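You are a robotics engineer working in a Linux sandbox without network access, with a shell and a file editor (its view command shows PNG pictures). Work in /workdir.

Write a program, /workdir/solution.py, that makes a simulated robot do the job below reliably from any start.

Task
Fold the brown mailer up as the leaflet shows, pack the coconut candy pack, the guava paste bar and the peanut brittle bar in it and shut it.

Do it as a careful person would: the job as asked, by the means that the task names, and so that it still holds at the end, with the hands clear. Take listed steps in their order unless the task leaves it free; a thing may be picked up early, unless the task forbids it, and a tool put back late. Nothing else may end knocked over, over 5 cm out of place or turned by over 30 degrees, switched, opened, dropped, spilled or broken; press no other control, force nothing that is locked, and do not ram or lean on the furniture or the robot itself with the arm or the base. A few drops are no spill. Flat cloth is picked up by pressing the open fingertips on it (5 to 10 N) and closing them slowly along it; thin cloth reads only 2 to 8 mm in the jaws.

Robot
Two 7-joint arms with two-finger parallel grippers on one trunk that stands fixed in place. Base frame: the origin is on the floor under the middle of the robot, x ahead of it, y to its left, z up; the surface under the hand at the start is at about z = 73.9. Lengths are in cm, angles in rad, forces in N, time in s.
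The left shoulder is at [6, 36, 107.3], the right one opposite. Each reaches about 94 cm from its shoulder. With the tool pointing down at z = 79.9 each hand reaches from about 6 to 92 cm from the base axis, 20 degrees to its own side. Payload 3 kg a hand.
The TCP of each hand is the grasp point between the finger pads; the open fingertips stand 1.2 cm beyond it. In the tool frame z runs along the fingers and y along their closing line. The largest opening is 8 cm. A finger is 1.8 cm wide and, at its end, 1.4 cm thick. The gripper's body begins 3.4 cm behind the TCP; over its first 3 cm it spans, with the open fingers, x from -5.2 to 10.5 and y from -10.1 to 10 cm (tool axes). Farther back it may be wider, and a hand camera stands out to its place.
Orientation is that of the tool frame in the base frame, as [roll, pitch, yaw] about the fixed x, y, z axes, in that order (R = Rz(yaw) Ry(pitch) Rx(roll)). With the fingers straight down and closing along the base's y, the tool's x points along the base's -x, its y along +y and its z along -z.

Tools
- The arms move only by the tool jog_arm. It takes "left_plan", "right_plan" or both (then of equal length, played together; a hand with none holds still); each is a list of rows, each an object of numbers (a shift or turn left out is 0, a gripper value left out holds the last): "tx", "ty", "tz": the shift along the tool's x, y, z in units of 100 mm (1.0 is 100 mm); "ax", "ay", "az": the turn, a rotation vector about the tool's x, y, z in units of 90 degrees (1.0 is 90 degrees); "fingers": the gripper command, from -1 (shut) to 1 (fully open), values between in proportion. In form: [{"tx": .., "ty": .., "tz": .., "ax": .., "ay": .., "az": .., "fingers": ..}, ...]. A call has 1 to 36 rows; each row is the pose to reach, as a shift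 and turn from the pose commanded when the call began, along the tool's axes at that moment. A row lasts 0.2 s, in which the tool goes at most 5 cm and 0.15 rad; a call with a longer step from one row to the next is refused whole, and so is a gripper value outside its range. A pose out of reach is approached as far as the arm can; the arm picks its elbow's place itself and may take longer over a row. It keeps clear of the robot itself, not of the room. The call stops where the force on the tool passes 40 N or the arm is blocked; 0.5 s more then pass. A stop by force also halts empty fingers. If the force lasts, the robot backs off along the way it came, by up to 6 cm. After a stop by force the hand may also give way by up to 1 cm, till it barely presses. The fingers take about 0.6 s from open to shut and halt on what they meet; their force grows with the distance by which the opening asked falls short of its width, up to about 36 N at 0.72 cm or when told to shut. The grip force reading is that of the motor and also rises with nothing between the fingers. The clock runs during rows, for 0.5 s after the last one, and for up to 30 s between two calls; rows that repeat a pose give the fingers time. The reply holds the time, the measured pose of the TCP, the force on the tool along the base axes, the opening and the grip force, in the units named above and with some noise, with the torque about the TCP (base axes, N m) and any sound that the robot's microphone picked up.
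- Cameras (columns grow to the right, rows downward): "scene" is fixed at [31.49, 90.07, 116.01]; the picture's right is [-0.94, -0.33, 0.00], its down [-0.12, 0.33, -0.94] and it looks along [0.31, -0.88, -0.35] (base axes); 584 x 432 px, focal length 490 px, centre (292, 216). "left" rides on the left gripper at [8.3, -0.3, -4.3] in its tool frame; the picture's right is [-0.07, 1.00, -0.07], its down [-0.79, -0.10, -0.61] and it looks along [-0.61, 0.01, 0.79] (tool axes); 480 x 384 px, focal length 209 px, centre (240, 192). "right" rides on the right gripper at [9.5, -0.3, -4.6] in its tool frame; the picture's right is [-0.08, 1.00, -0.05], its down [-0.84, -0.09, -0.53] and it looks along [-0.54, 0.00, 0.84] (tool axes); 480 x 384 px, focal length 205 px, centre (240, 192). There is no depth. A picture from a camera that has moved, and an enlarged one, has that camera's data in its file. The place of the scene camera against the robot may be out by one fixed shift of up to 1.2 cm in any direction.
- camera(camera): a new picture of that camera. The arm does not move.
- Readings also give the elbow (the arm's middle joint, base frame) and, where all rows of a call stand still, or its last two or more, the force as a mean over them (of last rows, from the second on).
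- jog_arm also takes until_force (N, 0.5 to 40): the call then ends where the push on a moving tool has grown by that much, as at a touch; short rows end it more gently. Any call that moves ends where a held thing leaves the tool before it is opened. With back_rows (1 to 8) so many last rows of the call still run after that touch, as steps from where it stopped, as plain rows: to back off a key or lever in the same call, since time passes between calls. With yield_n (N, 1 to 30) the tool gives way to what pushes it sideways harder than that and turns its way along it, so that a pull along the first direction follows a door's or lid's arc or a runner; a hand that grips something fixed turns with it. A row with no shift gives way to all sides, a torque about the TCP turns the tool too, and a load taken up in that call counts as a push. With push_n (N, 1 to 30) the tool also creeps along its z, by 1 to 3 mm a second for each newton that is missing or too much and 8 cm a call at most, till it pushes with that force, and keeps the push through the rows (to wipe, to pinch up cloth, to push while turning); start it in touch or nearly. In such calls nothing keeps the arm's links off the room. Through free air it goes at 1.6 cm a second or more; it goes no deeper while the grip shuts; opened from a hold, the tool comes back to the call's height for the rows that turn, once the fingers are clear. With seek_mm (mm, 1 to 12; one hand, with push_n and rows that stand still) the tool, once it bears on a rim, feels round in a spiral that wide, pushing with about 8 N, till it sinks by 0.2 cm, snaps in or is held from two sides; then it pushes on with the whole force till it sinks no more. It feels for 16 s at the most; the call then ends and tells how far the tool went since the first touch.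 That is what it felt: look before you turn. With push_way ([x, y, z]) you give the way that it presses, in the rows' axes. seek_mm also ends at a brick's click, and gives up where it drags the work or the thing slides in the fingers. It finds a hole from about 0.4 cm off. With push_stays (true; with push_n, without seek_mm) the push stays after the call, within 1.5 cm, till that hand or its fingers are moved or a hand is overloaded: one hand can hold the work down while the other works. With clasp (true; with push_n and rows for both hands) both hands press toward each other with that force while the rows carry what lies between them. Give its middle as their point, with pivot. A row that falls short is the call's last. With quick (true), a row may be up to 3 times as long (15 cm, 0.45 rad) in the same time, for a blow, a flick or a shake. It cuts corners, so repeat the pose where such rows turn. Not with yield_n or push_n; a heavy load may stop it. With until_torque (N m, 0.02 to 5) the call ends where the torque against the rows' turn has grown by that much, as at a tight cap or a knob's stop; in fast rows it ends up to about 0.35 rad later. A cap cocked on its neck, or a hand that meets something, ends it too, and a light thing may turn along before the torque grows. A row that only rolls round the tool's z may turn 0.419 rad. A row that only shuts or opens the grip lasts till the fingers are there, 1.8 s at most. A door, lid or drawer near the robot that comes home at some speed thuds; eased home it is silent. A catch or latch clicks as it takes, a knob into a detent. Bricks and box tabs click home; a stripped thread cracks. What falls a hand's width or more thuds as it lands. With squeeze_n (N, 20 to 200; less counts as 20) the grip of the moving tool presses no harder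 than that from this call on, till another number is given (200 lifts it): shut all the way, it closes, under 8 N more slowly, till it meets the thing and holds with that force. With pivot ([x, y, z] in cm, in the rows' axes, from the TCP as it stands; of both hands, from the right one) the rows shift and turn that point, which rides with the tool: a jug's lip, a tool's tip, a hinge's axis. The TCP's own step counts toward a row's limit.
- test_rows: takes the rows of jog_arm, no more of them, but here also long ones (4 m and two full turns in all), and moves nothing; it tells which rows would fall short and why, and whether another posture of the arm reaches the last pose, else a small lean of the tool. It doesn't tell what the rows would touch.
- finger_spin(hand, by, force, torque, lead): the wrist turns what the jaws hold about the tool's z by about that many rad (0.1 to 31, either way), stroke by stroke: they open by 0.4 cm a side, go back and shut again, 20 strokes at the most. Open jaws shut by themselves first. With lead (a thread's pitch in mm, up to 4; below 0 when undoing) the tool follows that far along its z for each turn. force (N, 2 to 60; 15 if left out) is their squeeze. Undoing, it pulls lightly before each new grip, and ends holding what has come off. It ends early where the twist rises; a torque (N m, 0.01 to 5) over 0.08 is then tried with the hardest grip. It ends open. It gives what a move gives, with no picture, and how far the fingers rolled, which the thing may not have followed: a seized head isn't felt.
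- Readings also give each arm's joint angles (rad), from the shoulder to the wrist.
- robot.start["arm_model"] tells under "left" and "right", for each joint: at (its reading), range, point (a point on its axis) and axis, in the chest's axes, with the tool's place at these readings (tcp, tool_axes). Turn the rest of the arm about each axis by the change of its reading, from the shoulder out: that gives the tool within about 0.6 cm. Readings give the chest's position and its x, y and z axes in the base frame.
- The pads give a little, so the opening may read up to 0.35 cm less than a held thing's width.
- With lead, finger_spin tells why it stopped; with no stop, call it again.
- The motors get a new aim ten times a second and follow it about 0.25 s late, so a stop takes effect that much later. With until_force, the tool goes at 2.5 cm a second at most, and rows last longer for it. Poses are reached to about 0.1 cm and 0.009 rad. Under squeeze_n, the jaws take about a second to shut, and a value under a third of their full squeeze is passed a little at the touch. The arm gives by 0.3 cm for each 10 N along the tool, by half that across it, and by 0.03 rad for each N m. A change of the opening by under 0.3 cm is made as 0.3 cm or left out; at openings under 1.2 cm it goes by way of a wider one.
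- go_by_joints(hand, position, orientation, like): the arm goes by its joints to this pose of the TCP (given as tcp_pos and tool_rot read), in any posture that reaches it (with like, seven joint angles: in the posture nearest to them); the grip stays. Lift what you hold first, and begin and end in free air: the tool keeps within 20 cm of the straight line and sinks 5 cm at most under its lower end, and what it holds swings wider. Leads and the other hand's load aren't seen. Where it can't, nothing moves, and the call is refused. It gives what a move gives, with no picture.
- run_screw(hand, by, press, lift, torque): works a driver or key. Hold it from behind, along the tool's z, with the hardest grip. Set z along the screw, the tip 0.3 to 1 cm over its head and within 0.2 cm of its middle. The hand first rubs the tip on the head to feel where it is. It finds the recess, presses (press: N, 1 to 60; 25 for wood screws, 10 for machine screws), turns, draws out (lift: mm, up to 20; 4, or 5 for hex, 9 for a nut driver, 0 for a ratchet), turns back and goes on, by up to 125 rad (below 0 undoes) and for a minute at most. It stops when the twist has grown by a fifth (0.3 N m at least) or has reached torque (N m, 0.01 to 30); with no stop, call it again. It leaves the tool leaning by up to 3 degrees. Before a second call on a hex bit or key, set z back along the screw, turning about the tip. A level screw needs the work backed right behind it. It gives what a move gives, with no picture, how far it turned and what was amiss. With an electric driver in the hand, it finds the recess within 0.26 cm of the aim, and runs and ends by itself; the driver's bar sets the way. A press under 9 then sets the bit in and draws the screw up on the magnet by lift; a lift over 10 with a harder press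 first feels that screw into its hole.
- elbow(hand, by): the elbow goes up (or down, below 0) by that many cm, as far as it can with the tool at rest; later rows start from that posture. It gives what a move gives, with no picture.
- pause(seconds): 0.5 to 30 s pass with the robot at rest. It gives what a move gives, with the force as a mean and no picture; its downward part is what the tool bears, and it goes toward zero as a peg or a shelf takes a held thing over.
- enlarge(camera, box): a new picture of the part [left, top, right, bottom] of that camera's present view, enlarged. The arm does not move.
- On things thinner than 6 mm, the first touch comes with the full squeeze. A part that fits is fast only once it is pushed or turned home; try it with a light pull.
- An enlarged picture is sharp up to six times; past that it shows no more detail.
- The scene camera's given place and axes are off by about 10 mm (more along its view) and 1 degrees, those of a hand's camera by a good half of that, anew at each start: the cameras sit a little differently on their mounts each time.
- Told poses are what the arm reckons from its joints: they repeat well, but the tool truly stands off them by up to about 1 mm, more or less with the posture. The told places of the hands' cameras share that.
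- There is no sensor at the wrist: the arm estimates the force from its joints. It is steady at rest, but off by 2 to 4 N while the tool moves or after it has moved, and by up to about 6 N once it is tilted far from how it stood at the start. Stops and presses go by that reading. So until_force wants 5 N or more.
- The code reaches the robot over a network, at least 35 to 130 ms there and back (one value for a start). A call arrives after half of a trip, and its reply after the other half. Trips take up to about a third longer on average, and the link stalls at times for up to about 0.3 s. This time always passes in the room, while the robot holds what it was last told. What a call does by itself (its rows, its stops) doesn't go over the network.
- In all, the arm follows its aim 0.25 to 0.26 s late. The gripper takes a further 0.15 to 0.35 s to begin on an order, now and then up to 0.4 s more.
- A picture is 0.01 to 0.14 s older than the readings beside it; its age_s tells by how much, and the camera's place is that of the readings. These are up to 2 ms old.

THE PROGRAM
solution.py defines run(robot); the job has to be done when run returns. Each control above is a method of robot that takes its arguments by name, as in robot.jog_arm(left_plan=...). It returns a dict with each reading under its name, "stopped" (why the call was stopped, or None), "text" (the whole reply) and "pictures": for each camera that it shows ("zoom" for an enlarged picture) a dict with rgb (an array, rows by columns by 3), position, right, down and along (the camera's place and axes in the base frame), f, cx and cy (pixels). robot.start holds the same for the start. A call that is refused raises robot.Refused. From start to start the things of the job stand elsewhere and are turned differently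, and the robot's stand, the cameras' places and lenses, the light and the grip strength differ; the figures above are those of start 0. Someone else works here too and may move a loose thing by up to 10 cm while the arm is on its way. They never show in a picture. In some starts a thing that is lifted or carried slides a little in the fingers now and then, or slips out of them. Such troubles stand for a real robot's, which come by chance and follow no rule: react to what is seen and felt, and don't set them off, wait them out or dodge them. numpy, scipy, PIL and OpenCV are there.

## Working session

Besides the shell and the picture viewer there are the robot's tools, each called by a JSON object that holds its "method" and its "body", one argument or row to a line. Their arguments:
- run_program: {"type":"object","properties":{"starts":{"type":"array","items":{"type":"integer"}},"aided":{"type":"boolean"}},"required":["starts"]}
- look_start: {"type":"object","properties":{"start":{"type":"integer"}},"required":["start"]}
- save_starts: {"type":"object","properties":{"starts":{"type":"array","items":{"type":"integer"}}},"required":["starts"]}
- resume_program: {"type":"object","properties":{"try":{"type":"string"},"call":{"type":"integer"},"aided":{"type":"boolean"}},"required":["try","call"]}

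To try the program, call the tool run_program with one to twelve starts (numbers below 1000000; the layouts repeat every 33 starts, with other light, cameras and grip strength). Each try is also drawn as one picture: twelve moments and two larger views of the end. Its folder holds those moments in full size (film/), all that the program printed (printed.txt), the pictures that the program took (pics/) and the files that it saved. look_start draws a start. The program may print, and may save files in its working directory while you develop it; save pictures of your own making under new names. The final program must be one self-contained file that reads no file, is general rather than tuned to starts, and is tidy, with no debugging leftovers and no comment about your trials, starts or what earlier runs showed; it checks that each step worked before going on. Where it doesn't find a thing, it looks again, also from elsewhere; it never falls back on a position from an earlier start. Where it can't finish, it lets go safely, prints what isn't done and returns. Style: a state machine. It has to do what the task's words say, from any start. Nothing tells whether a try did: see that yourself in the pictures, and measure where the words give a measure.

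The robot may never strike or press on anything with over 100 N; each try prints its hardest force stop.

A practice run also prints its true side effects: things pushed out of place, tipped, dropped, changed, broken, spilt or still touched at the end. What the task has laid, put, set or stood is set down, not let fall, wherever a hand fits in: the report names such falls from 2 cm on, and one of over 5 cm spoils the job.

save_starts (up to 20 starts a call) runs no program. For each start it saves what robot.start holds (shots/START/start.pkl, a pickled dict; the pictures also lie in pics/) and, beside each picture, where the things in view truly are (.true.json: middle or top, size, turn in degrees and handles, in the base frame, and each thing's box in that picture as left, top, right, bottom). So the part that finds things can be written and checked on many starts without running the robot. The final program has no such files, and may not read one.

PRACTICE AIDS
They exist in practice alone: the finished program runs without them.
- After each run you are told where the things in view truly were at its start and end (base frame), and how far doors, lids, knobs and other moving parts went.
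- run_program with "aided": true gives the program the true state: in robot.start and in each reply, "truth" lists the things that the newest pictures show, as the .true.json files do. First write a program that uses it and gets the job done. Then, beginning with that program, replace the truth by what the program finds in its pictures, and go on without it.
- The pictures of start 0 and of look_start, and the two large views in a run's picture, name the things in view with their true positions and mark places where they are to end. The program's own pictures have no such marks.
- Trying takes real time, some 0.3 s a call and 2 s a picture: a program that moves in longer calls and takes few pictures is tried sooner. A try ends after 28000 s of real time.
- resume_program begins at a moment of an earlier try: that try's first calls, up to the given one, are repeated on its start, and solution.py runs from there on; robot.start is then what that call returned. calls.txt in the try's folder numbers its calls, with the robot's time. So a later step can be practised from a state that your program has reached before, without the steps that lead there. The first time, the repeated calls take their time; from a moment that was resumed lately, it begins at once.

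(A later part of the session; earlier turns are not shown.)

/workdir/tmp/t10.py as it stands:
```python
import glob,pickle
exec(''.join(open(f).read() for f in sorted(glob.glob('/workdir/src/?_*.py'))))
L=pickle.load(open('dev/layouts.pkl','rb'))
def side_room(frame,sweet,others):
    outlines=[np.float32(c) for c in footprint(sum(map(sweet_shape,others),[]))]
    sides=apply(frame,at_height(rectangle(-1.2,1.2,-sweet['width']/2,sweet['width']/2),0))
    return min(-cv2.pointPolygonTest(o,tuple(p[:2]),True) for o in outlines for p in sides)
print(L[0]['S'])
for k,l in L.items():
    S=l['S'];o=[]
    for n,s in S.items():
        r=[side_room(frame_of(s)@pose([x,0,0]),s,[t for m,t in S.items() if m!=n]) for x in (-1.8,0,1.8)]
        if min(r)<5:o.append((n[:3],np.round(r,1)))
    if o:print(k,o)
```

```bash
cd /workdir && cat src/a_geom.py src/d_arms.py
```

```text
"""Folds the brown mailer, packs three sweets into it and shuts it.

The job is a state machine (class Job). Lengths are in cm and angles in degrees.

Mailer frame: the origin lies on the table under the middle of the mailer's base,
x runs to the right, y toward the lid and z up. Moves are written for the right
hand working on the right side; they are mirrored for the left hand.
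"""
import contextlib
import copy
import itertools
import re
from collections import Counter, namedtuple

import cv2
import numpy as np
from scipy.spatial.transform import Rotation

HANDS = ("left", "right")
OTHER = {"left": "right", "right": "left"}
SIDE = {"left": -1, "right": 1}
COCONUT, GUAVA, PEANUT = SWEETS = ("coconut candy pack", "guava paste bar", "peanut brittle bar")


class Trouble(Exception):
    """A step did not have the result that it should have."""


# ---------------------------------------------------------------- geometry

X, Y, Z = np.eye(3)


def rot(axis, degrees):
    return Rotation.from_rotvec(np.asarray(axis, float) * np.radians(degrees)).as_matrix()


def pose(position, axes=np.eye(3)):
    result = np.eye(4)
    result[:3, :3], result[:3, 3] = axes, position
    return result


def hinge(point, axis, degrees):
    """The turn about an axis through a point."""
    turn = rot(axis, degrees)
    return pose(point - turn @ point, turn)


def apply(frame, points):
    return np.asarray(points, float) @ frame[:3, :3].T + frame[:3, 3]


def raised(frame, by):
    return pose([0, 0, by]) @ frame


def distance(a, b):
    """The shift and the turn (rad) between two poses."""
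    turn = Rotation.from_matrix(a[:3, :3].T @ b[:3, :3])
    return np.linalg.norm(a[:3, 3] - b[:3, 3]), turn.magnitude()


def blend(a, b, share):
    turn = Rotation.from_matrix(a[:3, :3].T @ b[:3, :3]).as_rotvec()
    axes = a[:3, :3] @ Rotation.from_rotvec(turn * share).as_matrix()
    return pose(a[:3, 3] + share * (b[:3, 3] - a[:3, 3]), axes)


def cos_sin(degrees):
    return np.cos(np.radians(degrees)), np.sin(np.radians(degrees))


def wrapped(degrees):
    return (degrees + 180) % 360 - 180


def at_height(points, z):
    points = np.asarray(points, float)
    return np.concatenate([points, np.full(points.shape[:-1] + (1,), z)], -1)


def rectangle(left, right, low, high):
    return [(left, low), (right, low), (right, high), (left, high)]


# ---------------------------------------------------------------- moving

TIP = 1.2
FINGER_HALF_WIDTH, FINGER_THICKNESS = 0.86, 1.33
SHOULDER = {"left": np.array([6.0, 36.0]), "right": np.array([6.0, -36.0])}
NEAR_REACH, RISING_REACH, FAR_REACH = 28.5, 31.0, 78.0
FREE_AIR = 114.0
HALTS = 3
HAND_OUTLINE = np.array([(11, 0, 0), (2.6, 10.2, 0), (-2.6, 10.2, 0), (-5.2, 0, 0),
                         (-2.6, -10.2, 0), (2.6, -10.2, 0)])
CAMERA_SIDE, BLIND_SIDE = (FINGER_HALF_WIDTH, 0, 0), (-FINGER_HALF_WIDTH, 0, 0)


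def facing(yaw, lean=0, nod=0):
    """Fingers down, the camera to the front (yaw 0) or outward (yaw 90).

    'lean' tips the wrist outward and 'nod' tips it to the front.
    """
    return rot(X, nod) @ rot(Y, lean) @ rot(Z, yaw) @ np.column_stack([-Y, -X, -Z])


def tool_at(point, axes, spot=(0, 0, 0)):
    """The tool pose that puts 'spot' (tool axes, from between the fingertips) on a point."""
    return pose(point - axes @ (spot + TIP * Z), axes)


def mirrored(hand, tool):
    return tool if hand == "right" else np.diag([-1, 1, 1, 1]) @ tool @ np.diag([1, -1, 1, 1])


def reach_of(hand, point):
    return np.linalg.norm(point[..., :2] - SHOULDER[hand], axis=-1)


def off_shoulder(hand, tool):
    """The pose, shifted outward if the arm could not fold up enough to rise from it."""
    stretch = max(0, RISING_REACH / reach_of(hand, tool[:3, 3]) - 1)
    return pose([*stretch * (tool[:2, 3] - SHOULDER[hand]), 0]) @ tool


def easy_yaw(hand, point):
    """Where the camera points when the wrist is in the middle of its range."""
    x, y = point[:2] - SHOULDER[hand]
    return np.degrees(np.arctan2(y, x)) - 135 * SIDE[hand]


def twist_of(hand, tool):
    return wrapped(np.degrees(np.arctan2(tool[1, 0], tool[0, 0])) - easy_yaw(hand, tool[:3, 3]))


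class Arms:
    """Moves the tools through poses in the base frame."""

    def __init__(self, robot):
        self.robot, self.reading = robot, robot.start
        self.aim, self.held, self.clicks = {}, {}, 0
        self.take_bearings(*HANDS)

    def take_bearings(self, *hands):
        """Reckons the next moves from where these tools really are."""
        self.aim.update({hand: self.measured(hand) for hand in hands})

    def measured(self, hand):
        axes = Rotation.from_euler("xyz", self.reading[f"{hand}_tool_rot"]).as_matrix()
        return pose(self.reading[f"{hand}_tcp_pos"], axes)

    def give(self, hand):
        """How far the tool is kept from going down to its aim."""
        return self.measured(hand)[2, 3] - self.aim[hand][2, 3]

    def opening(self, hand):
        return self.reading[f"{hand}_width"]

    def wait(self, seconds):
        self.reading = self.robot.pause(seconds=seconds)

    def picture(self, hand):
        """A picture by the hand's camera, with the shape of the fingers that stand in its view."""
        outline = np.array([(-0.2, 1.5), (1.9, 1.5), (6.5, -3.4), (-0.2, -3.4)]) + [self.opening(hand) / 2, 0]
        frame = self.measured(hand) @ pose(-1.2 * X, np.column_stack([Y, Z, X]))
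        fingers = [(frame, Slab(outline * [sign, 1], 2.4)) for sign in (-1, 1)]
        return {**self.robot.camera(camera=hand)["pictures"][hand], "fingers": fingers}

    def row(self, hand, tool, opening):
        change = np.linalg.inv(self.aim[hand]) @ tool
        turn = Rotation.from_matrix(change[:3, :3]).as_rotvec() / (np.pi / 2)
        row = dict(zip(("tx", "ty", "tz", "ax", "ay", "az"), map(float, [*change[:3, 3] / 10, *turn])))
        if opening is not None:
            row["fingers"] = float(np.clip(opening / 4 - 1, -1, 1))
        return row

    def move(self, ways, jaws=None, step=3.0, turn=0.14, halts=HALTS, **options):
        """Leads each hand through its poses. 'jaws' and 'step' hold for all poses or are given for each.

        After a harmless stop or a single jolt it goes on, turning more slowly.
        """
        count = max(map(len, ways.values()))
        ways = {hand: [self.aim[hand], *way] + [way[-1]] * (count - len(way)) for hand, way in ways.items()}
        rows = []
        for i in range(count):
            gaps = [distance(way[i], way[i + 1]) for way in ways.values()]
            opening, stride = (value[i] if np.ndim(value) else value for value in (jaws, step))
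            parts = max(1, int(np.ceil(np.max(np.divide(gaps, [stride, turn])) - 1e-6)))
            rows += [({hand: blend(way[i], way[i + 1], (j + 1) / parts) for hand, way in ways.items()}, opening, stride)
                     for j in range(parts)]
        while rows:
            batch = rows[:36]
            plans = {f"{hand}_plan": [self.row(hand, tools[hand], opening) for tools, opening, _ in batch]
                     for hand in ways}
            self.reading = self.robot.jog_arm(**plans, **options)
            self.clicks += (self.reading.get("heard") or "").count("click")
            stop = self.reading["stopped"] or next(
                (f"{key}: {why}" for key, why in self.reading.items() if "out of reach" in key), None)
            if stop:
                number = re.search(r"row (\d+)", stop)
                jolt = "passed its limit" in stop and halts == HALTS and "until_force" not in options
                if not ((self.get_over(stop, ways) or jolt) and halts and number):
                    raise Trouble(stop)
                tools, jaws, step = zip(*(rows[int(number[1]) - ("out of reach" not in stop):] or rows[-1:]))
                return self.move({hand: [each[hand] for each in tools] for hand in ways}, jaws, step, turn / 2,
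                                 halts - 1, **options)
            self.aim.update(batch[-1][0])
            rows = rows[len(batch):]

    def get_over(self, stop, moving):
        """Takes stock after a call was stopped, and tells whether the move may go on."""
        hand = next((hand for hand in HANDS if f"({hand} hand)" in stop), None)
        self.take_bearings(*moving)
        if hand and "left the tool" in stop:
            still_held = self.carries(hand) if self.held.get(hand) in SWEETS else self.pinches(hand)
            return still_held or not self.held.pop(hand, None)
        if "passed its limit" in stop:
            for resting in set(HANDS) - set(moving):
                wanted = self.aim[resting]
                self.take_bearings(resting)
                if resting == hand and distance(wanted, self.aim[hand])[0] < 1.5:
                    self.go(hand, wanted, step=0.2)
                    return True
        return "out of reach" in stop

    def pinches(self, hand):
        """Whether the shut jaws have one sheet of card between them."""
        return 0.12 < self.opening(hand) < 0.5

    def carries(self, hand):
        """Whether the jaws press on something as wide as a sweet."""
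        return self.opening(hand) > 2 and self.reading[f"{hand}_grip_force"] > 0.8

    def go(self, hand, way, jaws=None, **options):
        self.move({hand: [way] if isinstance(way, np.ndarray) else way}, jaws, **options)

    def approach(self, hand, way, jaws=None, **options):
        """Goes briskly, but slowly on the last leg, where the fingers come near the work."""
        self.go(hand, way, jaws, step=[3.0] * (len(way) - 1) + [0.6], **options)

    def lift(self, hand, by, **options):
        self.go(hand, raised(self.aim[hand], by), **options)

    def touch_down(self, hand):
        """Lowers the tool till something bears it, and leaves it there without a push."""
        if self.give(hand) > 0.15:
            self.lift(hand, self.give(hand) + 0.3)
        self.take_bearings(hand)
        for _ in range(10):
            self.lift(hand, -0.3, step=0.15)
            if self.give(hand) > 0.15:
                self.lift(hand, self.give(hand))
                return
        raise Trouble(f"the {hand} hand does not meet the table")

    def set_jaws(self, hand, *openings, **options):
        self.go(hand, [self.aim[hand]] * len(openings), openings, **options)

    def raise_elbow(self, hand):
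        """Brings an elbow that has drifted sideways back over the line from shoulder to wrist."""
        x, y = apply(self.aim[hand], -21 * Z)[:2] - SHOULDER[hand]
        if abs((self.reading[f"{hand}_elbow"][:2] - SHOULDER[hand]) @ [-y, x]) > 9 * np.hypot(x, y):
            with contextlib.suppress(self.robot.Refused):
                self.reading = self.robot.elbow(hand=hand, by=20)
            self.take_bearings(hand)

    def unwind(self, hand, slack=0.7):
        """Takes an arm whose wrist has flipped or whose shoulder has wound up back to a posture like its first.

        Tells whether it had to.
        """
        joints = self.reading[f"{hand}_joint angles"]
        if abs(joints[2]) < slack and abs(joints[4]) < 2.7 and joints[5] > -0.2:
            return False
        with contextlib.suppress(Trouble):
            self.lift(hand, max(0, FREE_AIR - self.aim[hand][2, 3]), step=4.5)
        with contextlib.suppress(self.robot.Refused):
            self.reading = self.robot.go_by_joints(
                hand=hand, position=[42, -30 * SIDE[hand], FREE_AIR], orientation=[np.pi, 0, np.pi],
                like=[0, -0.3, 0, 2.3, 0, 1.1, 0])
        self.take_bearings(hand)
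        return True

    def route(self, hand, goal):
        """A way to a far pose that keeps off the shoulder and within the wrist's range."""
        start, way = self.aim[hand], []
        twists = twist_of(hand, start), twist_of(hand, goal)
        for share in (0.25, 0.5, 0.75):
            point = off_shoulder(hand, blend(start, goal, share))[:3, 3]
            way.append(pose(point, facing(90 + easy_yaw(hand, point) + np.interp(share, [0, 1], twists))))
        return way + [goal]
```

```bash
cd /workdir && cat src/b_model.py src/c_vision.py; python3 tmp/t10.py; cat dev/ed.py; cat dev/odd.sh
```

```text
# ---------------------------------------------------------------- shapes
# A thing's state is a dict: x, y, z, yaw, and its fold angles or its size.

CARD = 0.3
SWEET_HEIGHT = 1.65


class Slab:
    """A flat outline of some thickness, with points and outward normals along its rim."""

    def __init__(self, corners, thickness=CARD, spacing=0.8):
        corners = np.array(corners, float)
        if cv2.contourArea(corners.astype(np.float32), oriented=True) < 0:
            corners = corners[::-1]
        rim, normals = [], []
        for a, b in zip(corners, np.roll(corners, -1, 0)):
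            length = np.linalg.norm(b - a)
            count = max(1, round(length / spacing))
            rim += [a + (b - a) * (i + 0.5) / count for i in range(count)]
            normals += [np.array([b[1] - a[1], a[0] - b[0]]) / length] * count
        self.corners, self.thickness = corners, thickness
        self.rim, self.normals = np.array(rim), np.array(normals)


Panel = namedtuple("Panel", "parent crease outward slab")


def mailer_panels():
    """The cutting pattern: each panel hangs on its parent, 'crease' cm along 'outward'."""
    def both_halves(half):
        return Slab(half + [(-x, y) for x, y in half[::-1]])

    front = [(0.5, -12.15), (1.05, -13.1), (9.5, -13.1), (9.5, -5.65)]
    tuck = [(8.3, 24.12), (8.3, 28.75), (8.0, 29.9), (7.15, 30.75), (6.0, 31.05)]
    ear = [(9.5, 5.95), (14.35, 5.95), (14.75, 6.4), (14.75, 11.35), (12.3, 12.75), (9.5, 12.95)]
    wing = [(8.7, 13.4), (10, 13.6), (11.3, 14.2), (12.9, 15.35), (14.2, 16.6), (15.35, 18),
            (15.35, 21.1), (8.7, 23.45)]
    inner = [(18.02, -5.4), (25.45, -5.1), (25.45, 5.1), (18.02, 5.4)]
    panels = {
        "base": Panel(None, -5.65, -Y, both_halves([(9.82, -5.65), (9.82, 5.65)])),
        "front": Panel("base", 5.65, -Y, both_halves(front)),
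        "back": Panel("base", 5.65, Y, both_halves([(9.5, 5.65), (9.5, 13.15)])),
        "lid": Panel("back", 13.15, Y, both_halves([(8.7, 13.15), (8.7, 24.12)])),
        "tuck": Panel("lid", 24.12, Y, both_halves(tuck)),
    }
    for side, sign in SIDE.items():
        for name, parent, crease, corners in (
                ("front ear", "front", 9.49, np.multiply(ear, [1, -1])),
                ("back ear", "back", 9.49, ear),
                ("wing", "lid", 8.7, wing),
                ("wall", "base", 9.82, rectangle(9.82, 17.33, -5.8, 5.8)),
                ("top", f"{side} wall", 17.33, rectangle(17.33, 18.02, -5.6, 5.6)),
                ("inner", f"{side} top", 18.02, inner)):
            slab = Slab(np.multiply(corners, [sign, 1]))
            panels[f"{side} {name}"] = Panel(parent, crease, sign * X, slab)
    return panels


PANELS = mailer_panels()
SWEET = Slab(rectangle(-5, 5, -2.5, 2.5), SWEET_HEIGHT, 0.5)


def frame_of(state):
    return pose([state["x"], state["y"], state["z"]], rot(Z, state["yaw"]))


def folded(state, name, angle):
    """The state with one crease at another angle. A side wall's three creases go together."""
    return {**state, **{name.replace("wall", panel): angle for panel in ("wall", "top", "inner")}}


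def panel_frames(state):
    """For each panel, the frame that takes it from the flat pattern to where it stands."""
    frames = {None: frame_of(state)}
    for name, panel in PANELS.items():
        crease = panel.crease * panel.outward + CARD / 2 * Z
        axis = [panel.outward[1], -panel.outward[0], 0]
        frames[name] = frames[panel.parent] @ hinge(crease, axis, state.get(name, 0))
    return frames


def mailer_shape(state):
    frames = panel_frames(state)
    return [(frames[name], panel.slab) for name, panel in PANELS.items()]


def sweet_shape(state):
    return [(frame_of(state) @ np.diag([state["length"] / 10, state["width"] / 5, 1, 1]), SWEET)]


def footprint(shape):
    return [apply(frame, at_height(slab.corners, 0))[:, :2] for frame, slab in shape]


# ---------------------------------------------------------------- seeing

def lookup(image, pixels, outside=0):
    pixels = np.asarray(pixels, np.float32)
    return cv2.remap(image, pixels[..., 0], pixels[..., 1], cv2.INTER_LINEAR,
                     borderValue=(outside,) * 4)


class View:
    """A hand camera's picture, sorted by colour. 'tone' is the card's hue in that camera."""

    def __init__(self, picture, hand, tone=None):
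        self.picture, self.hand = picture, hand
        self.place = np.array(picture["position"], float)
        self.axes = np.column_stack([picture[key] for key in ("right", "down", "along")])
        self.spread = 0.0
        colour = np.log(cv2.GaussianBlur(picture["rgb"].astype(np.float32), (0, 0), 0.8) + 4)
        self.red = colour[..., 0] - colour[..., 1]
        self.blue = colour[..., 2] - colour[..., 1]
        self.light = colour[..., 1]
        self.tone, leeway = (tone, 0.17) if tone is not None else ((0.14, -0.35), 0.28)
        red, blue = self.red - self.tone[0], self.blue - self.tone[1]
        self.open = np.float32(1 - self.cover(picture["fingers"]))
        self.table = self.open * ((red < -0.32) & (self.light > 3.6))
        self.card = self.open * ((abs(red) < 0.26) & (abs(blue + 0.03) < leeway))

    def corrected(self, mount):
        """The view with its mount's error taken out: shift, turn and the blur of edges."""
        view = copy.copy(self)
        view.place = self.place + self.axes @ mount[:3]
        view.axes = self.axes @ Rotation.from_rotvec(mount[3:6]).as_matrix()
        view.spread = mount[6]
        return view

    def ignore_floor(self, table):
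        """The floor before the table may have the card's colour."""
        rows, columns = np.indices(self.card.shape)
        rays = np.dstack([columns - self.picture["cx"], rows - self.picture["cy"],
                          np.full(rows.shape, self.picture["f"])]) @ self.axes.T
        hits = self.place + rays * (table.z - self.place[2]) / np.minimum(rays[..., 2:], -1)
        self.card = self.card * (table.depth(hits) > 0)

    def pixels(self, points):
        local = (points - self.place) @ self.axes
        centre = np.array([self.picture["cx"], self.picture["cy"]]) - 0.5
        return centre + self.picture["f"] * local[..., :2] / np.maximum(local[..., 2:], 0.5)

    def wrapper(self, sweet):
        """Where the picture has the colour of that sweet's wrapper."""
        red, blue = self.red - self.tone[0], self.blue - self.tone[1]
        if sweet == GUAVA:
            match = (red > 0) & (red + blue > 0.25)
        elif sweet == PEANUT:
            match = (blue < -0.13) & (abs(red) < 0.3)
        else:
            match = (blue > 0.08) & (abs(red + 0.15) < 0.15) & (self.light > np.median(self.light))
        return match.astype(np.float32)

    def cover(self, shape):
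        """The pixels on which the shape lies."""
        cover = np.zeros(self.red.shape, np.uint8)
        for frame, slab in shape:
            for z in (0, slab.thickness):
                corners = self.pixels(apply(frame, at_height(slab.corners, z)))
                cv2.fillPoly(cover, [np.round(corners * 8).astype(np.int32)], 1, shift=3)
        return cover

    def agreement(self, mailer):
        """By how many pixels card outweighs table where the mailer would be."""
        return float(np.sum((self.card - self.table) * self.cover(mailer_shape(mailer))))

    def bare_share(self, sweet):
        """On how much of a sweet's place the table shows."""
        (frame, _), = sweet_shape(sweet)
        points = apply(frame, at_height(np.mgrid[-4.5:5:0.5, -1.5:2:0.5].T, SWEET_HEIGHT / 2))
        return lookup(self.table, self.pixels(points)).mean()

    def contrast(self, mailer, name):
        """How clearly the free edges of that panel show."""
        frame, (_, _, outward, slab) = panel_frames(mailer)[name], PANELS[name]
        points = apply(frame, at_height(slab.rim, CARD / 2))
        free = (slab.normals @ outward[:2] > -0.9) & (points[:, 2] > mailer["z"] + 1)
        start = self.pixels(points)
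        along = self.pixels(apply(frame, at_height(slab.rim + slab.normals[:, ::-1] * [-0.25, 0.25], CARD / 2))) - start
        across = along[:, ::-1] * [1, -1] / (np.linalg.norm(along, axis=1, keepdims=True) + 1e-9)
        steps = [np.ptp(lookup(self.light, (start + shift * along)[:, None] + across[:, None] * np.c_[-2:3]), axis=1)
                 for shift in (-1, 0, 1)]
        return np.sum(np.minimum(steps, 0.25).mean(0) * free) / max(1, free.sum())

    def edges(self, shape, reach, card):
        """Pairs the shape's outline with the nearby steps from the thing to the table.

        Gives each pair's slab, point on the slab, outward direction and place in the
        picture, and how many outline points lie in the picture at all.
        """
        parts = []
        for index, (frame, slab) in enumerate(shape):
            along = slab.normals[:, ::-1] * [-1, 1]
            low, high, ahead, beside = (
                self.pixels(apply(frame, at_height(points, z))) for points, z in (
                    (slab.rim, 0), (slab.rim, slab.thickness),
                    (slab.rim + 0.1 * along, 0), (slab.rim + 0.1 * slab.normals, 0)))
            out = (ahead - low)[:, ::-1] * [1, -1]
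            out /= np.linalg.norm(out, axis=1, keepdims=True) + 1e-9
            out *= np.sign(np.sum(out * (beside - low), 1, keepdims=True))
            upper = np.sum(out * (high - low), 1, keepdims=True) > 0
            parts.append((np.full(len(out), index), np.hstack([slab.rim, upper * slab.thickness]),
                          out, np.where(upper, high, low)))
        index, points, out, start = map(np.concatenate, zip(*parts))

        def sample(image, offsets, outside=0):
            return lookup(image, start[:, None] + out[:, None] * offsets[:, None], outside)

        bare = sample(self.cover(shape) + (1 - self.open), np.array([2.0, 4.0]), 1).max(1) == 0
        offsets = np.arange(-reach, reach + 0.1, 0.25)
        step = sum(sample(self.red, offsets - d) - sample(self.red, offsets + d) for d in (1, 2))
        inside = self.card if card else 1 - self.table
        fits = (sample(self.table, offsets + 3) > 0.5) & (sample(inside, offsets - 3) > 0.5)
        peak = (step >= np.roll(step, 1, 1)) & (step >= np.roll(step, -1, 1))
        score = step * fits * peak * (abs(offsets) < reach) * (1 - 0.4 * abs(offsets) / reach)
        keep = bare & (score.max(1) > 0.2)
        found = start + out * offsets[score.argmax(1), None]
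        return (index[keep], points[keep], out[keep], found[keep]), bare.sum()


Fit = namedtuple("Fit", "state matched share")
MOUNT_DOUBT = (0.6, 0.6, 0.6, 0.012, 0.012, 0.012, 0.5)


def mount_of(state, hand):
    return np.array([state.get((hand, i), 0.0) for i in range(len(MOUNT_DOUBT))])


def fit_outline(shape_of, guess, doubt, views, reaches=(14, 9, 5, 3)):
    """Adjusts the state's entries named in 'doubt' till its outline lies on the one seen."""
    keys, scale = list(doubt), np.array(list(doubt.values()), float)
    first = np.array([guess.get(key, 0.0) for key in keys])

    def unpack(change):
        state = {**guess, **dict(zip(keys, first + change * scale))}
        cameras = [v.corrected(mount_of(state, v.hand)) if (v.hand, 0) in doubt else v for v in views]
        return state, shape_of(state), cameras

    def misfit(change):
        _, shape, cameras = unpack(change)
        frames = np.array([frame for frame, _ in shape])
        gaps = []
        for view, (index, points, out, found) in zip(cameras, pairs):
            placed = np.einsum("nij,nj->ni", frames[index, :3, :3], points) + frames[index, :3, 3]
            gaps.append(np.sum((view.pixels(placed) - found) * out, 1) + view.spread)
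        return np.concatenate(gaps)

    change, unit = np.zeros(len(keys)), np.eye(len(keys))
    for reach in reaches:
        _, shape, cameras = unpack(change)
        pairs, shown = zip(*(view.edges(shape, reach, shape_of is mailer_shape) for view in cameras))
        gaps = misfit(change)
        slope = np.column_stack([(misfit(change + 0.01 * way) - gaps) / 0.01 for way in unit])
        move = np.zeros(len(keys))
        for tolerance in (reach, reach / 2, reach / 4, reach / 4):
            weighted = slope.T / (1 + ((gaps + slope @ move) / tolerance) ** 2) ** 2
            move = -np.linalg.solve(weighted @ slope + unit, weighted @ gaps + change)
        change += move
    matched = int(np.sum(abs(misfit(change)) < 1.5))
    return Fit(unpack(change)[0], matched, matched / max(1, sum(shown)))


FOLD_RANGE = {"front": (0, 110), "back": (0, 120), "lid": (-80, 92), "tuck": (-20, 110),
              "ear": (-60, 120), "wing": (-10, 125), "wall": (0, 91)}


def fold_angle(view, mailer, name):
    """The angle of one crease that fits the picture best."""
    def score(angle):
        state = folded(mailer, name, angle)
        return view.agreement(state) / 3000 + view.contrast(state, name) - abs(angle - mailer.get(name, 0)) / 800

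    return max(range(*FOLD_RANGE[name.split()[-1]], 2), key=score)


def search_mailer(views, mailer):
    """Roughly where the mailer has got to, when it is no longer where it was."""
    for shift, turn in ((3, 12), (0.8, 3)):
        places = [{**mailer, "x": mailer["x"] + i * shift, "y": mailer["y"] + j * shift, "yaw": mailer["yaw"] + k * turn}
                  for i, j, k in itertools.product(range(-4, 5), range(-4, 5), range(-3, 4))]
        mailer = max(places, key=lambda place: sum(view.agreement(place) for view in views))
    return mailer


def sprung_back(views, mailer):
    """How the mailer rests, on its base or on its lid, after it got loose with the back wall half creased."""
    states = [{**mailer, "base": base, "back": back, "front": front}
              for back in range(0, 76, 4) for base in {0, back} for front in range(-12, 61, 6)]
    return max(states, key=lambda state: sum(view.agreement(state) for view in views))


def in_tray(view, mailer, name):
    """Whether that sweet's wrapper shows through the tray's opening."""
    opening, pile = (view.cover([(raised(frame_of(mailer), z), Slab(rectangle(-x, x, -y, y), height))])
                     for x, y, z, height in ((8.7, 5.2, 7.8, 0), (5, 3, 2, 3)))
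    inside = opening * pile > 0
    red, blue = view.red[inside] - view.tone[0], view.blue[inside] - view.tone[1]
    match = {COCONUT: (blue > 0.12) & (red < 0.15), GUAVA: (red > 0.35) | (red + blue > 0.35),
             PEANUT: blue < -0.5}[name]
    return match.mean() > 0.17


def lid_gap(view, mailer):
    """The width of the dark slit between the shut lid and the side wall next to the camera."""
    strip = np.mgrid[6.5:9.3:0.1, -2.5:0.6:0.25].T * [SIDE[view.hand], 1]
    light = np.median(lookup(view.light, view.pixels(apply(frame_of(mailer), at_height(strip, 7.7)))), 0)
    return 0.1 * np.sum(light < np.percentile(light, 80) - 0.35)


class Grid:
    """A plan of the table top, with rows along the robot's x and columns along its y."""
    CELL = 0.5
    ORIGIN = np.array([5.0, -85.0])
    POINTS = np.stack(np.meshgrid(np.arange(5, 105, CELL), np.arange(-85, 85, CELL), indexing="ij"), -1)

    @classmethod
    def cells(cls, points):
        return ((points - cls.ORIGIN) / cls.CELL)[..., ::-1]

    @classmethod
    def seen(cls, view, image, z):
        return lookup(image, view.pixels(at_height(cls.POINTS, z)))

    @classmethod
    def drawn(cls, polygons):
        plan = np.zeros(cls.POINTS.shape[:2], np.uint8)
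        for corners in polygons:
            cv2.fillPoly(plan, [np.round(cls.cells(corners) * 8).astype(np.int32)], 1, shift=3)
        return plan > 0

    @classmethod
    def away_from(cls, taken):
        return cls.CELL * cv2.distanceTransform((~taken).astype(np.uint8), cv2.DIST_L2, 5)

    @classmethod
    def least(cls, plan, points):
        return float(lookup(plan, cls.cells(points[None, :, :2])).min())

    @classmethod
    def search(cls, layers, yaws, radius):
        """The best place and turn for (plan, pattern) layers, the patterns drawn round PIVOT."""
        size = 2 * round(radius / cls.CELL) + 1
        centre = cls.cells(np.array([PIVOT["x"], PIVOT["y"]]))
        best = (-np.inf, None)
        for yaw in yaws:
            warp = cv2.getRotationMatrix2D(tuple(centre), yaw, 1)
            warp[:, 2] += size // 2 - centre
            score = sum(cv2.filter2D(np.float32(plan), -1,
                                     cv2.warpAffine(np.float32(pattern / pattern.sum()), warp, (size, size)),
                                     borderType=cv2.BORDER_CONSTANT) for plan, pattern in layers)
            if score.max() > best[0]:
                x, y = cls.POINTS[np.unravel_index(score.argmax(), score.shape)]
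                best = (score.max(), {"x": x, "y": y, "yaw": float(yaw)})
        return best


PIVOT = {"x": 55.0, "y": 0.0, "z": 0.0, "yaw": 0.0}


def bare_table(views, z):
    return np.max([Grid.seen(view, view.table, z) for view in views], 0) > 0.5


def find_blank(views, z):
    """Roughly where the flat blank lies."""
    card = sum(Grid.seen(view, view.card, z) for view in views)
    table = sum(Grid.seen(view, view.table, z) for view in views)
    votes = (card - table) / np.maximum(card + table, 1)
    blank = Grid.drawn(footprint(mailer_shape(PIVOT)))
    around = ~blank & (Grid.away_from(blank) < 3)
    score, place = Grid.search([(votes, blank), (-votes, around)], range(-180, 180, 3), 36)
    if score < 0.9:
        raise Trouble("the flat mailer is not to be seen")
    return {**place, "z": z}


def card_tone(views, mailer):
    """The card's hue as these views of one camera show it."""
    points = apply(frame_of(mailer), at_height(np.mgrid[-8:8.5, -12:30].T, CARD))
    hues = np.concatenate([
        lookup(np.dstack([view.red, view.blue]), view.pixels(points))[lookup(view.card, view.pixels(points)) > 0.9]
        for view in views])
    if len(hues) < 50:
        raise Trouble("a hand camera does not see the mailer")
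    return np.median(hues, 0)


def find_sweets(views, mailer, names, near=None):
    """The states of those of the named sweets that the views show."""
    z = mailer["z"] + SWEET_HEIGHT / 2
    clear = bare_table(views, z) | Grid.drawn(footprint(mailer_shape(mailer)))
    unhidden = [view.open * (1 - view.cover(mailer_shape(mailer))) for view in views]
    shown = np.maximum(sum(Grid.seen(view, part, z) for view, part in zip(views, unhidden)), 1)
    allowed = ~clear
    if near is not None:
        allowed &= np.linalg.norm(Grid.POINTS - [near["x"], near["y"]], axis=-1) < 20
    size = {"z": mailer["z"], "length": 10.3, "width": 5.0}
    body = Grid.drawn(footprint(sweet_shape({**PIVOT, "length": 9.3, "width": 4.2})))
    around = abs(Grid.away_from(body) - 1.9) < 0.6
    found = {}
    for name in sorted(names, key=lambda name: name == COCONUT):
        colour = sum(Grid.seen(view, view.wrapper(name) * part, z) for view, part in zip(views, unhidden)) / shown
        score, place = Grid.search([(np.minimum(colour, 0.6) * allowed - clear, body), (clear, around)],
                                   range(0, 180, 6), 9)
        if score < 1.05:
            continue
        fit = fit_outline(sweet_shape, {**size, **place}, SWEET_DOUBT, views)
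        if fit.matched > 20 and 8.5 < fit.state["length"] < 13 and 3.7 < fit.state["width"] < 6.6:
            found[name] = fit.state
            allowed &= Grid.away_from(Grid.drawn(footprint(sweet_shape(fit.state)))) > 1
    return found


SWEET_DOUBT = {"x": 2, "y": 2, "yaw": 15, "length": 1, "width": 0.6}


def find_table_edge(views, z):
    """The table's near edge as the line x = slope * y + offset."""
    top = cv2.morphologyEx(bare_table(views, z).astype(np.uint8), cv2.MORPH_OPEN, np.ones((7, 7)))
    columns = np.flatnonzero(top.any(0))
    points = Grid.POINTS[top.argmax(0)[columns], columns] - [Grid.CELL / 2, 0]
    on_line = np.zeros(len(points), bool)
    for a, b in itertools.combinations(points[::6], 2):
        slope = (b[0] - a[0]) / (b[1] - a[1])
        close = abs(points[:, 0] - a[0] - slope * (points[:, 1] - a[1])) < 0.6
        if abs(slope) < 0.8 and close.sum() > on_line.sum():
            on_line = close
    if on_line.sum() < 60:
        raise Trouble("the table's edge is not to be seen")
    return np.polyfit(points[on_line, 1], points[on_line, 0], 1)


{'coconut candy pack': {'x': 55.5, 'y': -48.6, 'z': 73.9, 'yaw': np.float64(61.80502093753782), 'length': np.float64(11.005907504608603), 'width': np.float64(5.458937625582467)}, 'guava paste bar': {'x': 36.4, 'y': -34.7, 'z': 73.9, 'yaw': 133.0, 'length': 9.7, 'width': 4.6}, 'peanut brittle bar': {'x': 47.3, 'y': 25.6, 'z': 73.9, 'yaw': -139.0, 'length': 9.9, 'width': 4.5}}
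11 [('coc', array([3.8, 3.4, 3.4])), ('pea', array([4.6, 5.6, 6.6]))]
28 [('coc', array([2.5, 2.3, 2.2])), ('pea', array([2.1, 1.9, 2. ]))]
29 [('coc', array([2., 2., 2.])), ('gua', array([7.8, 6. , 4.2]))]
30 [('coc', array([5.5, 4.5, 3.7])), ('gua', array([3.1, 2.5, 2.6]))]
def sub(f,*pairs):
    p=f'/workdir/src/{f}.py' if '/' not in f else f;s=open(p).read()
    for a,b in zip(pairs[::2],pairs[1::2]):
        assert s.count(a)==1,(s.count(a),a)
        s=s.replace(a,b)
    open(p,'w').write(s)
def func(f,name,new):
    import ast
    p=f'/workdir/src/{f}.py';s=open(p).read();L=s.split('\n');t=ast.parse(s)
    c=[n for top in t.body for n in ([top]+(top.body if isinstance(top,ast.ClassDef) else [])) if getattr(n,'name','')==name];assert len(c)==1,(name,len(c))
    n=c[0];a=min([n.lineno]+[d.lineno for d in n.decorator_list])
    L[a-1:n.end_lineno+(0 if new else 1)]=new.strip('\n').split('\n') if new else [];open(p,'w').write('\n'.join(L))
#!/bin/bash
# usage: odd.sh PREFIX -> only the unusual lines of those runs
for d in /workdir/runs/$1*/; do echo "== $(basename $d) $(grep -E '^(work|END)' $d/log.txt | cut -c1-60 | tr '\n' ' ' | sed 's/  */ /g')"
grep -E '^ +(!|TROUBLE)|Error|BARE' $d/log.txt | grep -v "'heard': 'click[, clik]*'}" | grep -v "roll_wall.*left the tool" | grep -v "look.*'row 1'}" | sed 's/ hand out of reach, approached as far as the arm can//; s/; the commanded pose is now the measured one//; s/ (the readings are from after the stop)//; s/ (1 is at the shoulder)//' | cut -c1-170
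done
```

```bash
cd /workdir && ls runs | tail -12; cat dev/det.sh; grep -n -E "^(lift_front|draw_to_work|recover|plan_slide)|TROUBLE" runs/120_start88/log.txt | cut -c1-160; grep -E "^[0-9]+ (lift_front|press_flat|pinch|stand_front_up)" runs/120_start88/detail.txt | head -48 | sed 's/ g[0-9]*@[0-9./]* q3:[-0-9.,]*//' | cut -c1-170
```

```text
119_start87
119_start97
120_start68
120_start70
120_start73
120_start76
120_start81
120_start88
120_start90
120_start91
120_start94
120_start98
#!/bin/bash
# usage: det.sh from to [run]
d=${3:+/workdir/runs/$3}; d=${d:-$(ls -d /workdir/runs/*/ | sort -V | tail -1)}
awk -v a=$1 -v b=$2 '$1+0>=a && $1+0<=b' $d/detail.txt | sed 's/ g[0-9]*@[^ ]* q3:[^ ]*//; s/  */ /g; s/\[ /[/g; s/\. / /g' | cut -c1-150
5:plan_slide #26 t43  [-0.07 0.05 -0.1 0.1] {'feel_table': 14}
8:plan_slide #43 t69  [-0.07 0.06 -0.1 0.0] 
12:lift_front #55 t95  [0.00 0.34 -0.1 -1.1] 
14:   TROUBLE 73 lift_front>pinch the left hand has missed the front wall FW=42
15:recover #73 t122  [0.16 1.74 0.1 -2.4 t1] {'press_flat': 17, 'lift_front': 16, 'pinch': 16}
16:plan_slide #79 t137 FW=20 [0.10 2.20 -0.1 -2.7] 
20:lift_front #91 t156  [0.00 0.37 -0.1 -1.0] 
22:draw_to_work #113 t192 BW=4 FW=85 [-0.16 0.22 0.3 -0.3 t4] {'press_flat': 20, 'lift_front': 19, 'pinch': 18}
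60 lift_front L[ -7.5 -10.2   5.8]F[0 3 0]w7.99 R[5.9 3.9 8. ]F[0 1 1]w7.99  [-0.01 0.03 -0.1 0.1]
61 press_flat lF[-1  2  1] R[2.1 3.9 0.9]F[-1  1  1]w7.99  [-0.01 0.03 -0.1 0.1]
62 press_flat lF[-1  2  1] R[2.2 3.9 0.7]F[0 0 2]w7.99  [-0.01 0.03 -0.1 0.1]
63 press_flat lF[-1  2  1] R[2.2 3.9 0.7]F[ 1 -2 10]w7.97  [-0.01 0.03 -0.1 0.1]
64 press_flat lF[-1  2  2] R[2.2 3.9 0.7]F[0 0 3]w7.99  [-0.01 0.03 -0.1 0.1]
65 press_flat lF[-1  2  1] R[2.2 3.9 0.6]F[ 1 -4 17]w7.97  [-0.01 0.03 -0.1 0.1]
66 lift_front L[-7.5 -8.1  3. ]F[-4 -5 -3]w7.99 rF[ 2  3 15] FW=14 [0.12 0.64 -0.1 -1.3]
67 lift_front L[-7.5 -8.1  3.4]F[-1 -6 -4]w6.13 rF[ 3  4 16] FW=21 [0.22 0.98 -0.1 -2.7]
68 lift_front L[-7.5 -8.   3.5]F[-1 -4  1]w4.35 rF[ 3  5 15] FW=29 [0.19 1.07 -0.1 -3.2]
69 lift_front L[-7.6 -8.1  3.6]F[-3 -6  3]w2.78 rF[ 3  6 14] FW=34 [0.27 1.22 -0.1 -3.9]
70 lift_front L[-7.6 -8.2  3.5]F[ 0 -2 -1]w2.73 rF[ 3  6 14]  [0.27 1.22 -0.1 -3.9]
71 pinch L[-7.5 -8.3  3.7]F[-4 -6  5]w1.35 rF[ 3  6 14] FW=39 [0.27 1.25 -0.1 -3.9]
72 pinch L[-7.5 -8.3  3.8]F[-6 -4  8]w0.62 rF[ 3  7 14] FW=42 [0.26 1.28 -0.1 -4.1]
73 pinch lF[-1  2  7] R[2.2 3.9 2.9]F[ 1  1 -2]w7.99  [0.16 1.74 0.1 -2.4 t1]
98 lift_front L[ -7.5 -10.    5.7]F[1 2 0]w7.97 R[5.9 3.9 8.1]F[0 2 0]w7.99  [0.01 0.00 -0.1 -0.0]
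99 press_flat lF[0 3 0] R[2.1 3.9 1.1]F[1 1 2]w7.99  [0.01 -0.01 -0.1 -0.0]
100 press_flat lF[0 3 0] R[2.1 3.9 0.8]F[0 1 2]w7.99  [0.01 -0.01 -0.1 -0.0]
101 press_flat lF[0 2 0] R[2.1 3.9 0.6]F[0 0 7]w7.99  [0.01 -0.01 -0.1 -0.0]
102 press_flat lF[0 2 0] R[2.1 3.9 0.7]F[0 1 3]w7.99  [0.01 -0.01 -0.1 -0.0]
103 press_flat lF[0 2 0] R[2.1 3.9 0.6]F[ 1 -4 20]w7.97  [0.01 -0.01 -0.1 -0.0]
104 lift_front L[-7.5 -7.6  3.1]F[0 1 0]w7.97 rF[ 1 -3 19] FW=22 [0.01 0.03 -0.1 -0.0]
105 lift_front L[-7.5 -7.6  3.4]F[ 1  3 -2]w5.99 rF[ 1 -3 19] FW=30 [0.01 0.04 -0.1 0.0]
106 lift_front L[-7.5 -7.6  3.5]F[ 1  1 -1]w4.24 rF[ 0 -2 18] FW=38 [-0.02 0.08 -0.1 -0.1]
107 lift_front L[-7.5 -7.6  3.5]F[ 1  0 -1]w2.65 rF[-1 -1 18] FW=45 [-0.03 0.18 -0.1 -0.4]
108 lift_front L[-7.5 -7.8  3.5]F[ 1  3 -4]w2.62 rF[ 0 -1 18] FW=43 [-0.03 0.18 -0.1 -0.4]
109 pinch L[-7.5 -7.9  3.5]F[ 1  0 -2]w1.35 rF[ 0 -1 18] FW=48 [-0.03 0.18 -0.1 -0.4]
110 pinch L[-7.5 -7.9  3.5]F[0 2 1]w0.3 rF[-1 -1 18] FW=54 [-0.03 0.17 -0.1 -0.5]
111 pinch lF[0 3 2] R[2.2 3.9 2.9]F[0 2 0]w7.99  [-0.03 0.24 -0.1 -0.4]
112 lift_front lF[0 3 2] R[10.1  3.9 10. ]F[0 0 0]w7.99  [-0.05 0.30 -0.1 -0.3]
113 stand_front_up L[-7.5 -5.5  5.2]F[1 0 2]w0.3 rF[ 0 -1  0] BW=4 FW=85 [-0.16 0.22 0.3 -0.3 t4]
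130 press_flat lF[0 0 1] R[21.  -0.   0.9]F[1 0 2]w5.97  [0.03 0.07 0.0 -0.1]
131 press_flat lF[2 0 0] R[21.  -0.   0.6]F[1 0 4]w5.97  [0.03 0.05 -0.1 -0.0]
132 press_flat lF[2 0 0] R[21.  -0.   0.5]F[ 1 -2 11]w5.97  [0.03 0.05 -0.1 -0.0]
133 press_flat lF[ 1  0 -1] R[21.   0.   0.5]F[0 0 6]w5.97  [0.03 0.05 -0.1 -0.0]
134 press_flat lF[ 2  1 -2] R[21.   0.   0.5]F[ 0 -4 22]w5.97  [0.03 0.05 -0.1 -0.0]
148 pinch L[-7.5 -8.4  3.9]F[0 1 0]w1.3 rF[-1 -1 21] FW=50 [-0.02 0.04 -0.1 0.1]
149 pinch L[-7.5 -8.4  4. ]F[2 0 1]w0.3 rF[-1 -1 21] FW=55 [-0.02 0.04 -0.1 0.1]
150 pinch lF[1 1 0] R[21.  -0.1  2.8]F[ 0  1 -2]w5.97  [-0.08 0.07 -0.1 0.1]
152 stand_front_up L[-7.5 -5.7  5.2]F[3 0 2]w0.3 rF[-1  0 -1] BW=93 FW=87 [-0.07 -0.03 0.1 -0.3 t2]
158 pinch_rim lF[1 2 3] R[ 6.7 -5.8  5.1]F[1 1 1]w4.16  [-0.11 0.04 -0.1 0.1]
159 pinch lF[2 2 3] R[ 6.7 -5.7  5.1]F[1 0 0]w1.27  [-0.11 0.04 -0.1 0.1]
160 pinch lF[2 2 3] R[ 6.7 -5.7  5.1]F[2 0 0]w0.3  [-0.08 -0.02 -0.1 -0.2]
182 pinch_rim L[-6.7 -5.7  5.1]F[-1  1  1]w4.21 rF[-1  0  0] LBE=91 [0.02 -0.06 -0.1 0.0]
183 pinch L[-6.8 -5.7  5.1]F[-1  1  1]w1.3 rF[-1  0  0]  [0.02 -0.06 -0.1 0.0]
184 pinch L[-6.7 -5.7  5.1]F[-1  0  1]w0.3 rF[-1  1  1]  [0.03 -0.06 -0.1 -0.2]
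225 pinch_rim lF[-2  1  1] R[ 6.8 -5.6  5.1]F[ 2 -1  0]w2.97  [0.00 0.05 0.0 0.5]
226 pinch lF[-2  1  1] R[ 6.8 -5.6  5.1]F[ 2 -1  0]w1.27  [0.00 0.05 0.0 0.5]
227 pinch lF[-2  0  2] R[ 6.8 -5.6  5.1]F[2 0 0]w0.3  [0.04 0.03 0.0 0.2]
```

```bash
cd /workdir && for v in 1 2 3 4 5 6; do echo "== v$v"; grep -h -E "OVERHANG = |under_front\(hand, (0|angle)|\(0, 1[0-9], |for angle, opening" tmp/src_v$v/*.py | cut -c1-150; done; for r in runs/11[89]_start* runs/120_start{68,70,73,76,81,88,90,91,98}; do echo -n "$(basename $r) "; grep -E "^[0-9]+ lift_front" $r/detail.txt | sed -n '2p;5p' | sed 's/ g[0-9]*@[0-9./]* q3:[-0-9.,]*//; s/lift_front//; s/  */ /g' | grep -o -E "(FW=[0-9]+ )?\[[^]]*\]$" | tr '\n' ' '; echo; done
```

```text
== v1
OVERHANG = 2.9
        start = self.under_front(hand, 0, 16, opening, 2.0, gap=1.2)
        self.arms.go(hand, [start] + [self.under_front(hand, angle, nod, opening, depth) for angle, nod, depth in (
            (0, 16, 2.0), (6, 22, 2.0), (12, 27, 2.1), (24, 33, 2.4))] + [self.on_front(hand, 55)], step=1)
        self.arms.approach(hand, [beside(0, 10, 1.2), beside(0, gap=1.2)], 0)
== v2
OVERHANG = 2.9
        for shift in range(0, 19, 3):
        start = self.under_front(hand, 0, 16, opening, 2.0, gap=1.2)
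        self.arms.go(hand, [start] + [self.under_front(hand, angle, nod, opening, depth) for angle, nod, depth in (
            (0, 16, 2.0), (6, 22, 2.0), (12, 27, 2.1), (24, 33, 2.4))] + [self.on_front(hand, 55)], step=0.8)
== v3
OVERHANG = 2.9
        for shift in range(0, 19, 3):
        start = self.under_front(hand, 0, 16, opening, 2.0, gap=1.2)
        self.arms.go(hand, [start] + [self.under_front(hand, angle, nod, opening, depth) for angle, nod, depth in (
            (0, 16, 2.0), (6, 22, 2.0), (12, 27, 2.1), (24, 33, 2.4))] + [self.on_front(hand, 55)], step=0.8)
== v4
OVERHANG = 2.9
        for shift in range(0, 19, 3):
        start = self.under_front(hand, 0, 16, opening, 2.0, gap=1.2)
        self.arms.go(hand, [start] + [self.under_front(hand, angle, nod, opening, depth) for angle, nod, depth in (
            (0, 16, 2.0), (6, 22, 2.0), (12, 27, 2.1), (24, 33, 2.4))] + [self.on_front(hand, 55)], step=0.8)
== v5
OVERHANG = 2.9
        for shift in range(0, 19, 3):
        start = self.under_front(hand, 0, 14, opening, 1.3, gap=1.2)
        self.arms.go(hand, [start] + [self.under_front(hand, angle, nod, opening, depth) for angle, nod, depth in (
            (0, 14, 1.3), (6, 21, 1.7), (12, 26, 1.95), (24, 33, 2.5))], step=0.8)
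        for angle, opening, depth in ((33, 6, 2.9), (41, 4.2, 3.2), (48, 2.6, 3.4)):
            self.arms.go(hand, self.under_front(hand, angle, 35, opening, depth), opening, step=0.2)
== v6
OVERHANG = 2.9
        for shift in range(0, 19, 3):
        start = self.under_front(hand, 0, 14, opening, 1.3, gap=1.2)
        self.arms.go(hand, [start] + [self.under_front(hand, angle, nod, opening, depth) for angle, nod, depth in (
            (0, 14, 1.3), (6, 21, 1.7), (12, 26, 1.95), (24, 33, 2.5))], step=0.8)
        for angle, opening, depth in ((33, 6, 2.9), (41, 4.2, 3.2), (48, 2.6, 3.4)):
            self.arms.go(hand, self.under_front(hand, angle, 35, opening, depth), opening, step=0.2)
118_start67 FW=14 [-0.02 0.68 -0.1 -2.6] FW=32 [0.36 1.79 -0.1 -6.2] 
118_start77 FW=16 [0.09 0.60 -0.1 -2.0] FW=39 [0.06 0.72 -0.1 -2.7] 
118_start80 
118_start84 FW=17 [-0.00 0.55 -0.0 -1.9] FW=41 [0.00 0.58 -0.0 -2.3] 
118_start85 FW=15 [-0.27 0.64 -0.0 2.5] FW=36 [-0.37 1.06 -0.0 5.1] 
118_start89 FW=17 [-0.03 0.51 -0.0 -1.5] FW=41 [-0.04 0.55 -0.0 -1.5] 
118_start93 FW=16 [0.21 0.55 -0.0 -1.7] FW=38 [0.26 0.92 -0.0 -3.4] 
118_start96 FW=15 [-0.05 0.56 -0.1 1.8] FW=34 [-0.28 1.30 -0.1 5.2] 
119_start66 FW=15 [0.12 0.49 -0.1 -1.4] FW=38 [0.16 0.86 -0.1 -3.1] 
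119_start68 FW=13 [-0.05 0.49 0.0 1.1] FW=38 [-0.05 0.80 0.0 2.8] 
119_start69 FW=14 [0.22 0.51 -0.0 -1.4] FW=37 [0.25 0.77 -0.0 -3.0] 
119_start78 FW=16 [0.15 0.56 -0.0 -1.7] FW=38 [0.16 0.78 -0.0 -3.1] 
119_start80 FW=18 [0.17 0.30 -0.0 -1.2] FW=42 [0.13 0.37 -0.0 -1.4] 
119_start83 FW=17 [0.02 0.60 -0.1 -1.4] FW=41 [-0.02 0.65 -0.1 -1.9] 
119_start87 FW=14 [-0.05 0.63 -0.0 2.1] FW=34 [-0.15 1.26 -0.0 5.2] 
119_start97 FW=14 [0.15 0.55 0.0 -1.4] FW=36 [0.30 1.00 0.0 -4.1] 
120_start68 FW=15 [-0.04 0.51 -0.0 1.3] FW=38 [-0.14 0.88 -0.0 3.0] 
120_start70 FW=17 [0.17 0.57 -0.1 -1.8] FW=40 [0.17 0.69 -0.1 -3.1] 
120_start73 FW=15 [-0.11 0.47 -0.0 1.5] FW=40 [-0.09 0.61 -0.0 2.5] 
120_start76 FW=16 [0.00 0.45 -0.0 -1.4] FW=41 [0.01 0.51 -0.0 -1.6] 
120_start81 FW=14 [0.09 0.53 -0.1 -1.2] FW=21 [0.28 0.96 -0.1 -3.7] 
120_start88 FW=14 [0.12 0.64 -0.1 -1.3] FW=34 [0.27 1.22 -0.1 -3.9] 
120_start90 FW=14 [0.11 0.57 -0.0 -1.4] FW=36 [0.13 0.84 -0.0 -3.0] 
120_start91 FW=16 [0.11 0.41 -0.1 -1.2] FW=23 [0.14 0.78 -0.1 -3.3] 
120_start98 FW=15 [0.10 0.68 -0.1 -2.1] FW=37 [0.20 1.05 -0.1 -3.6] 
```

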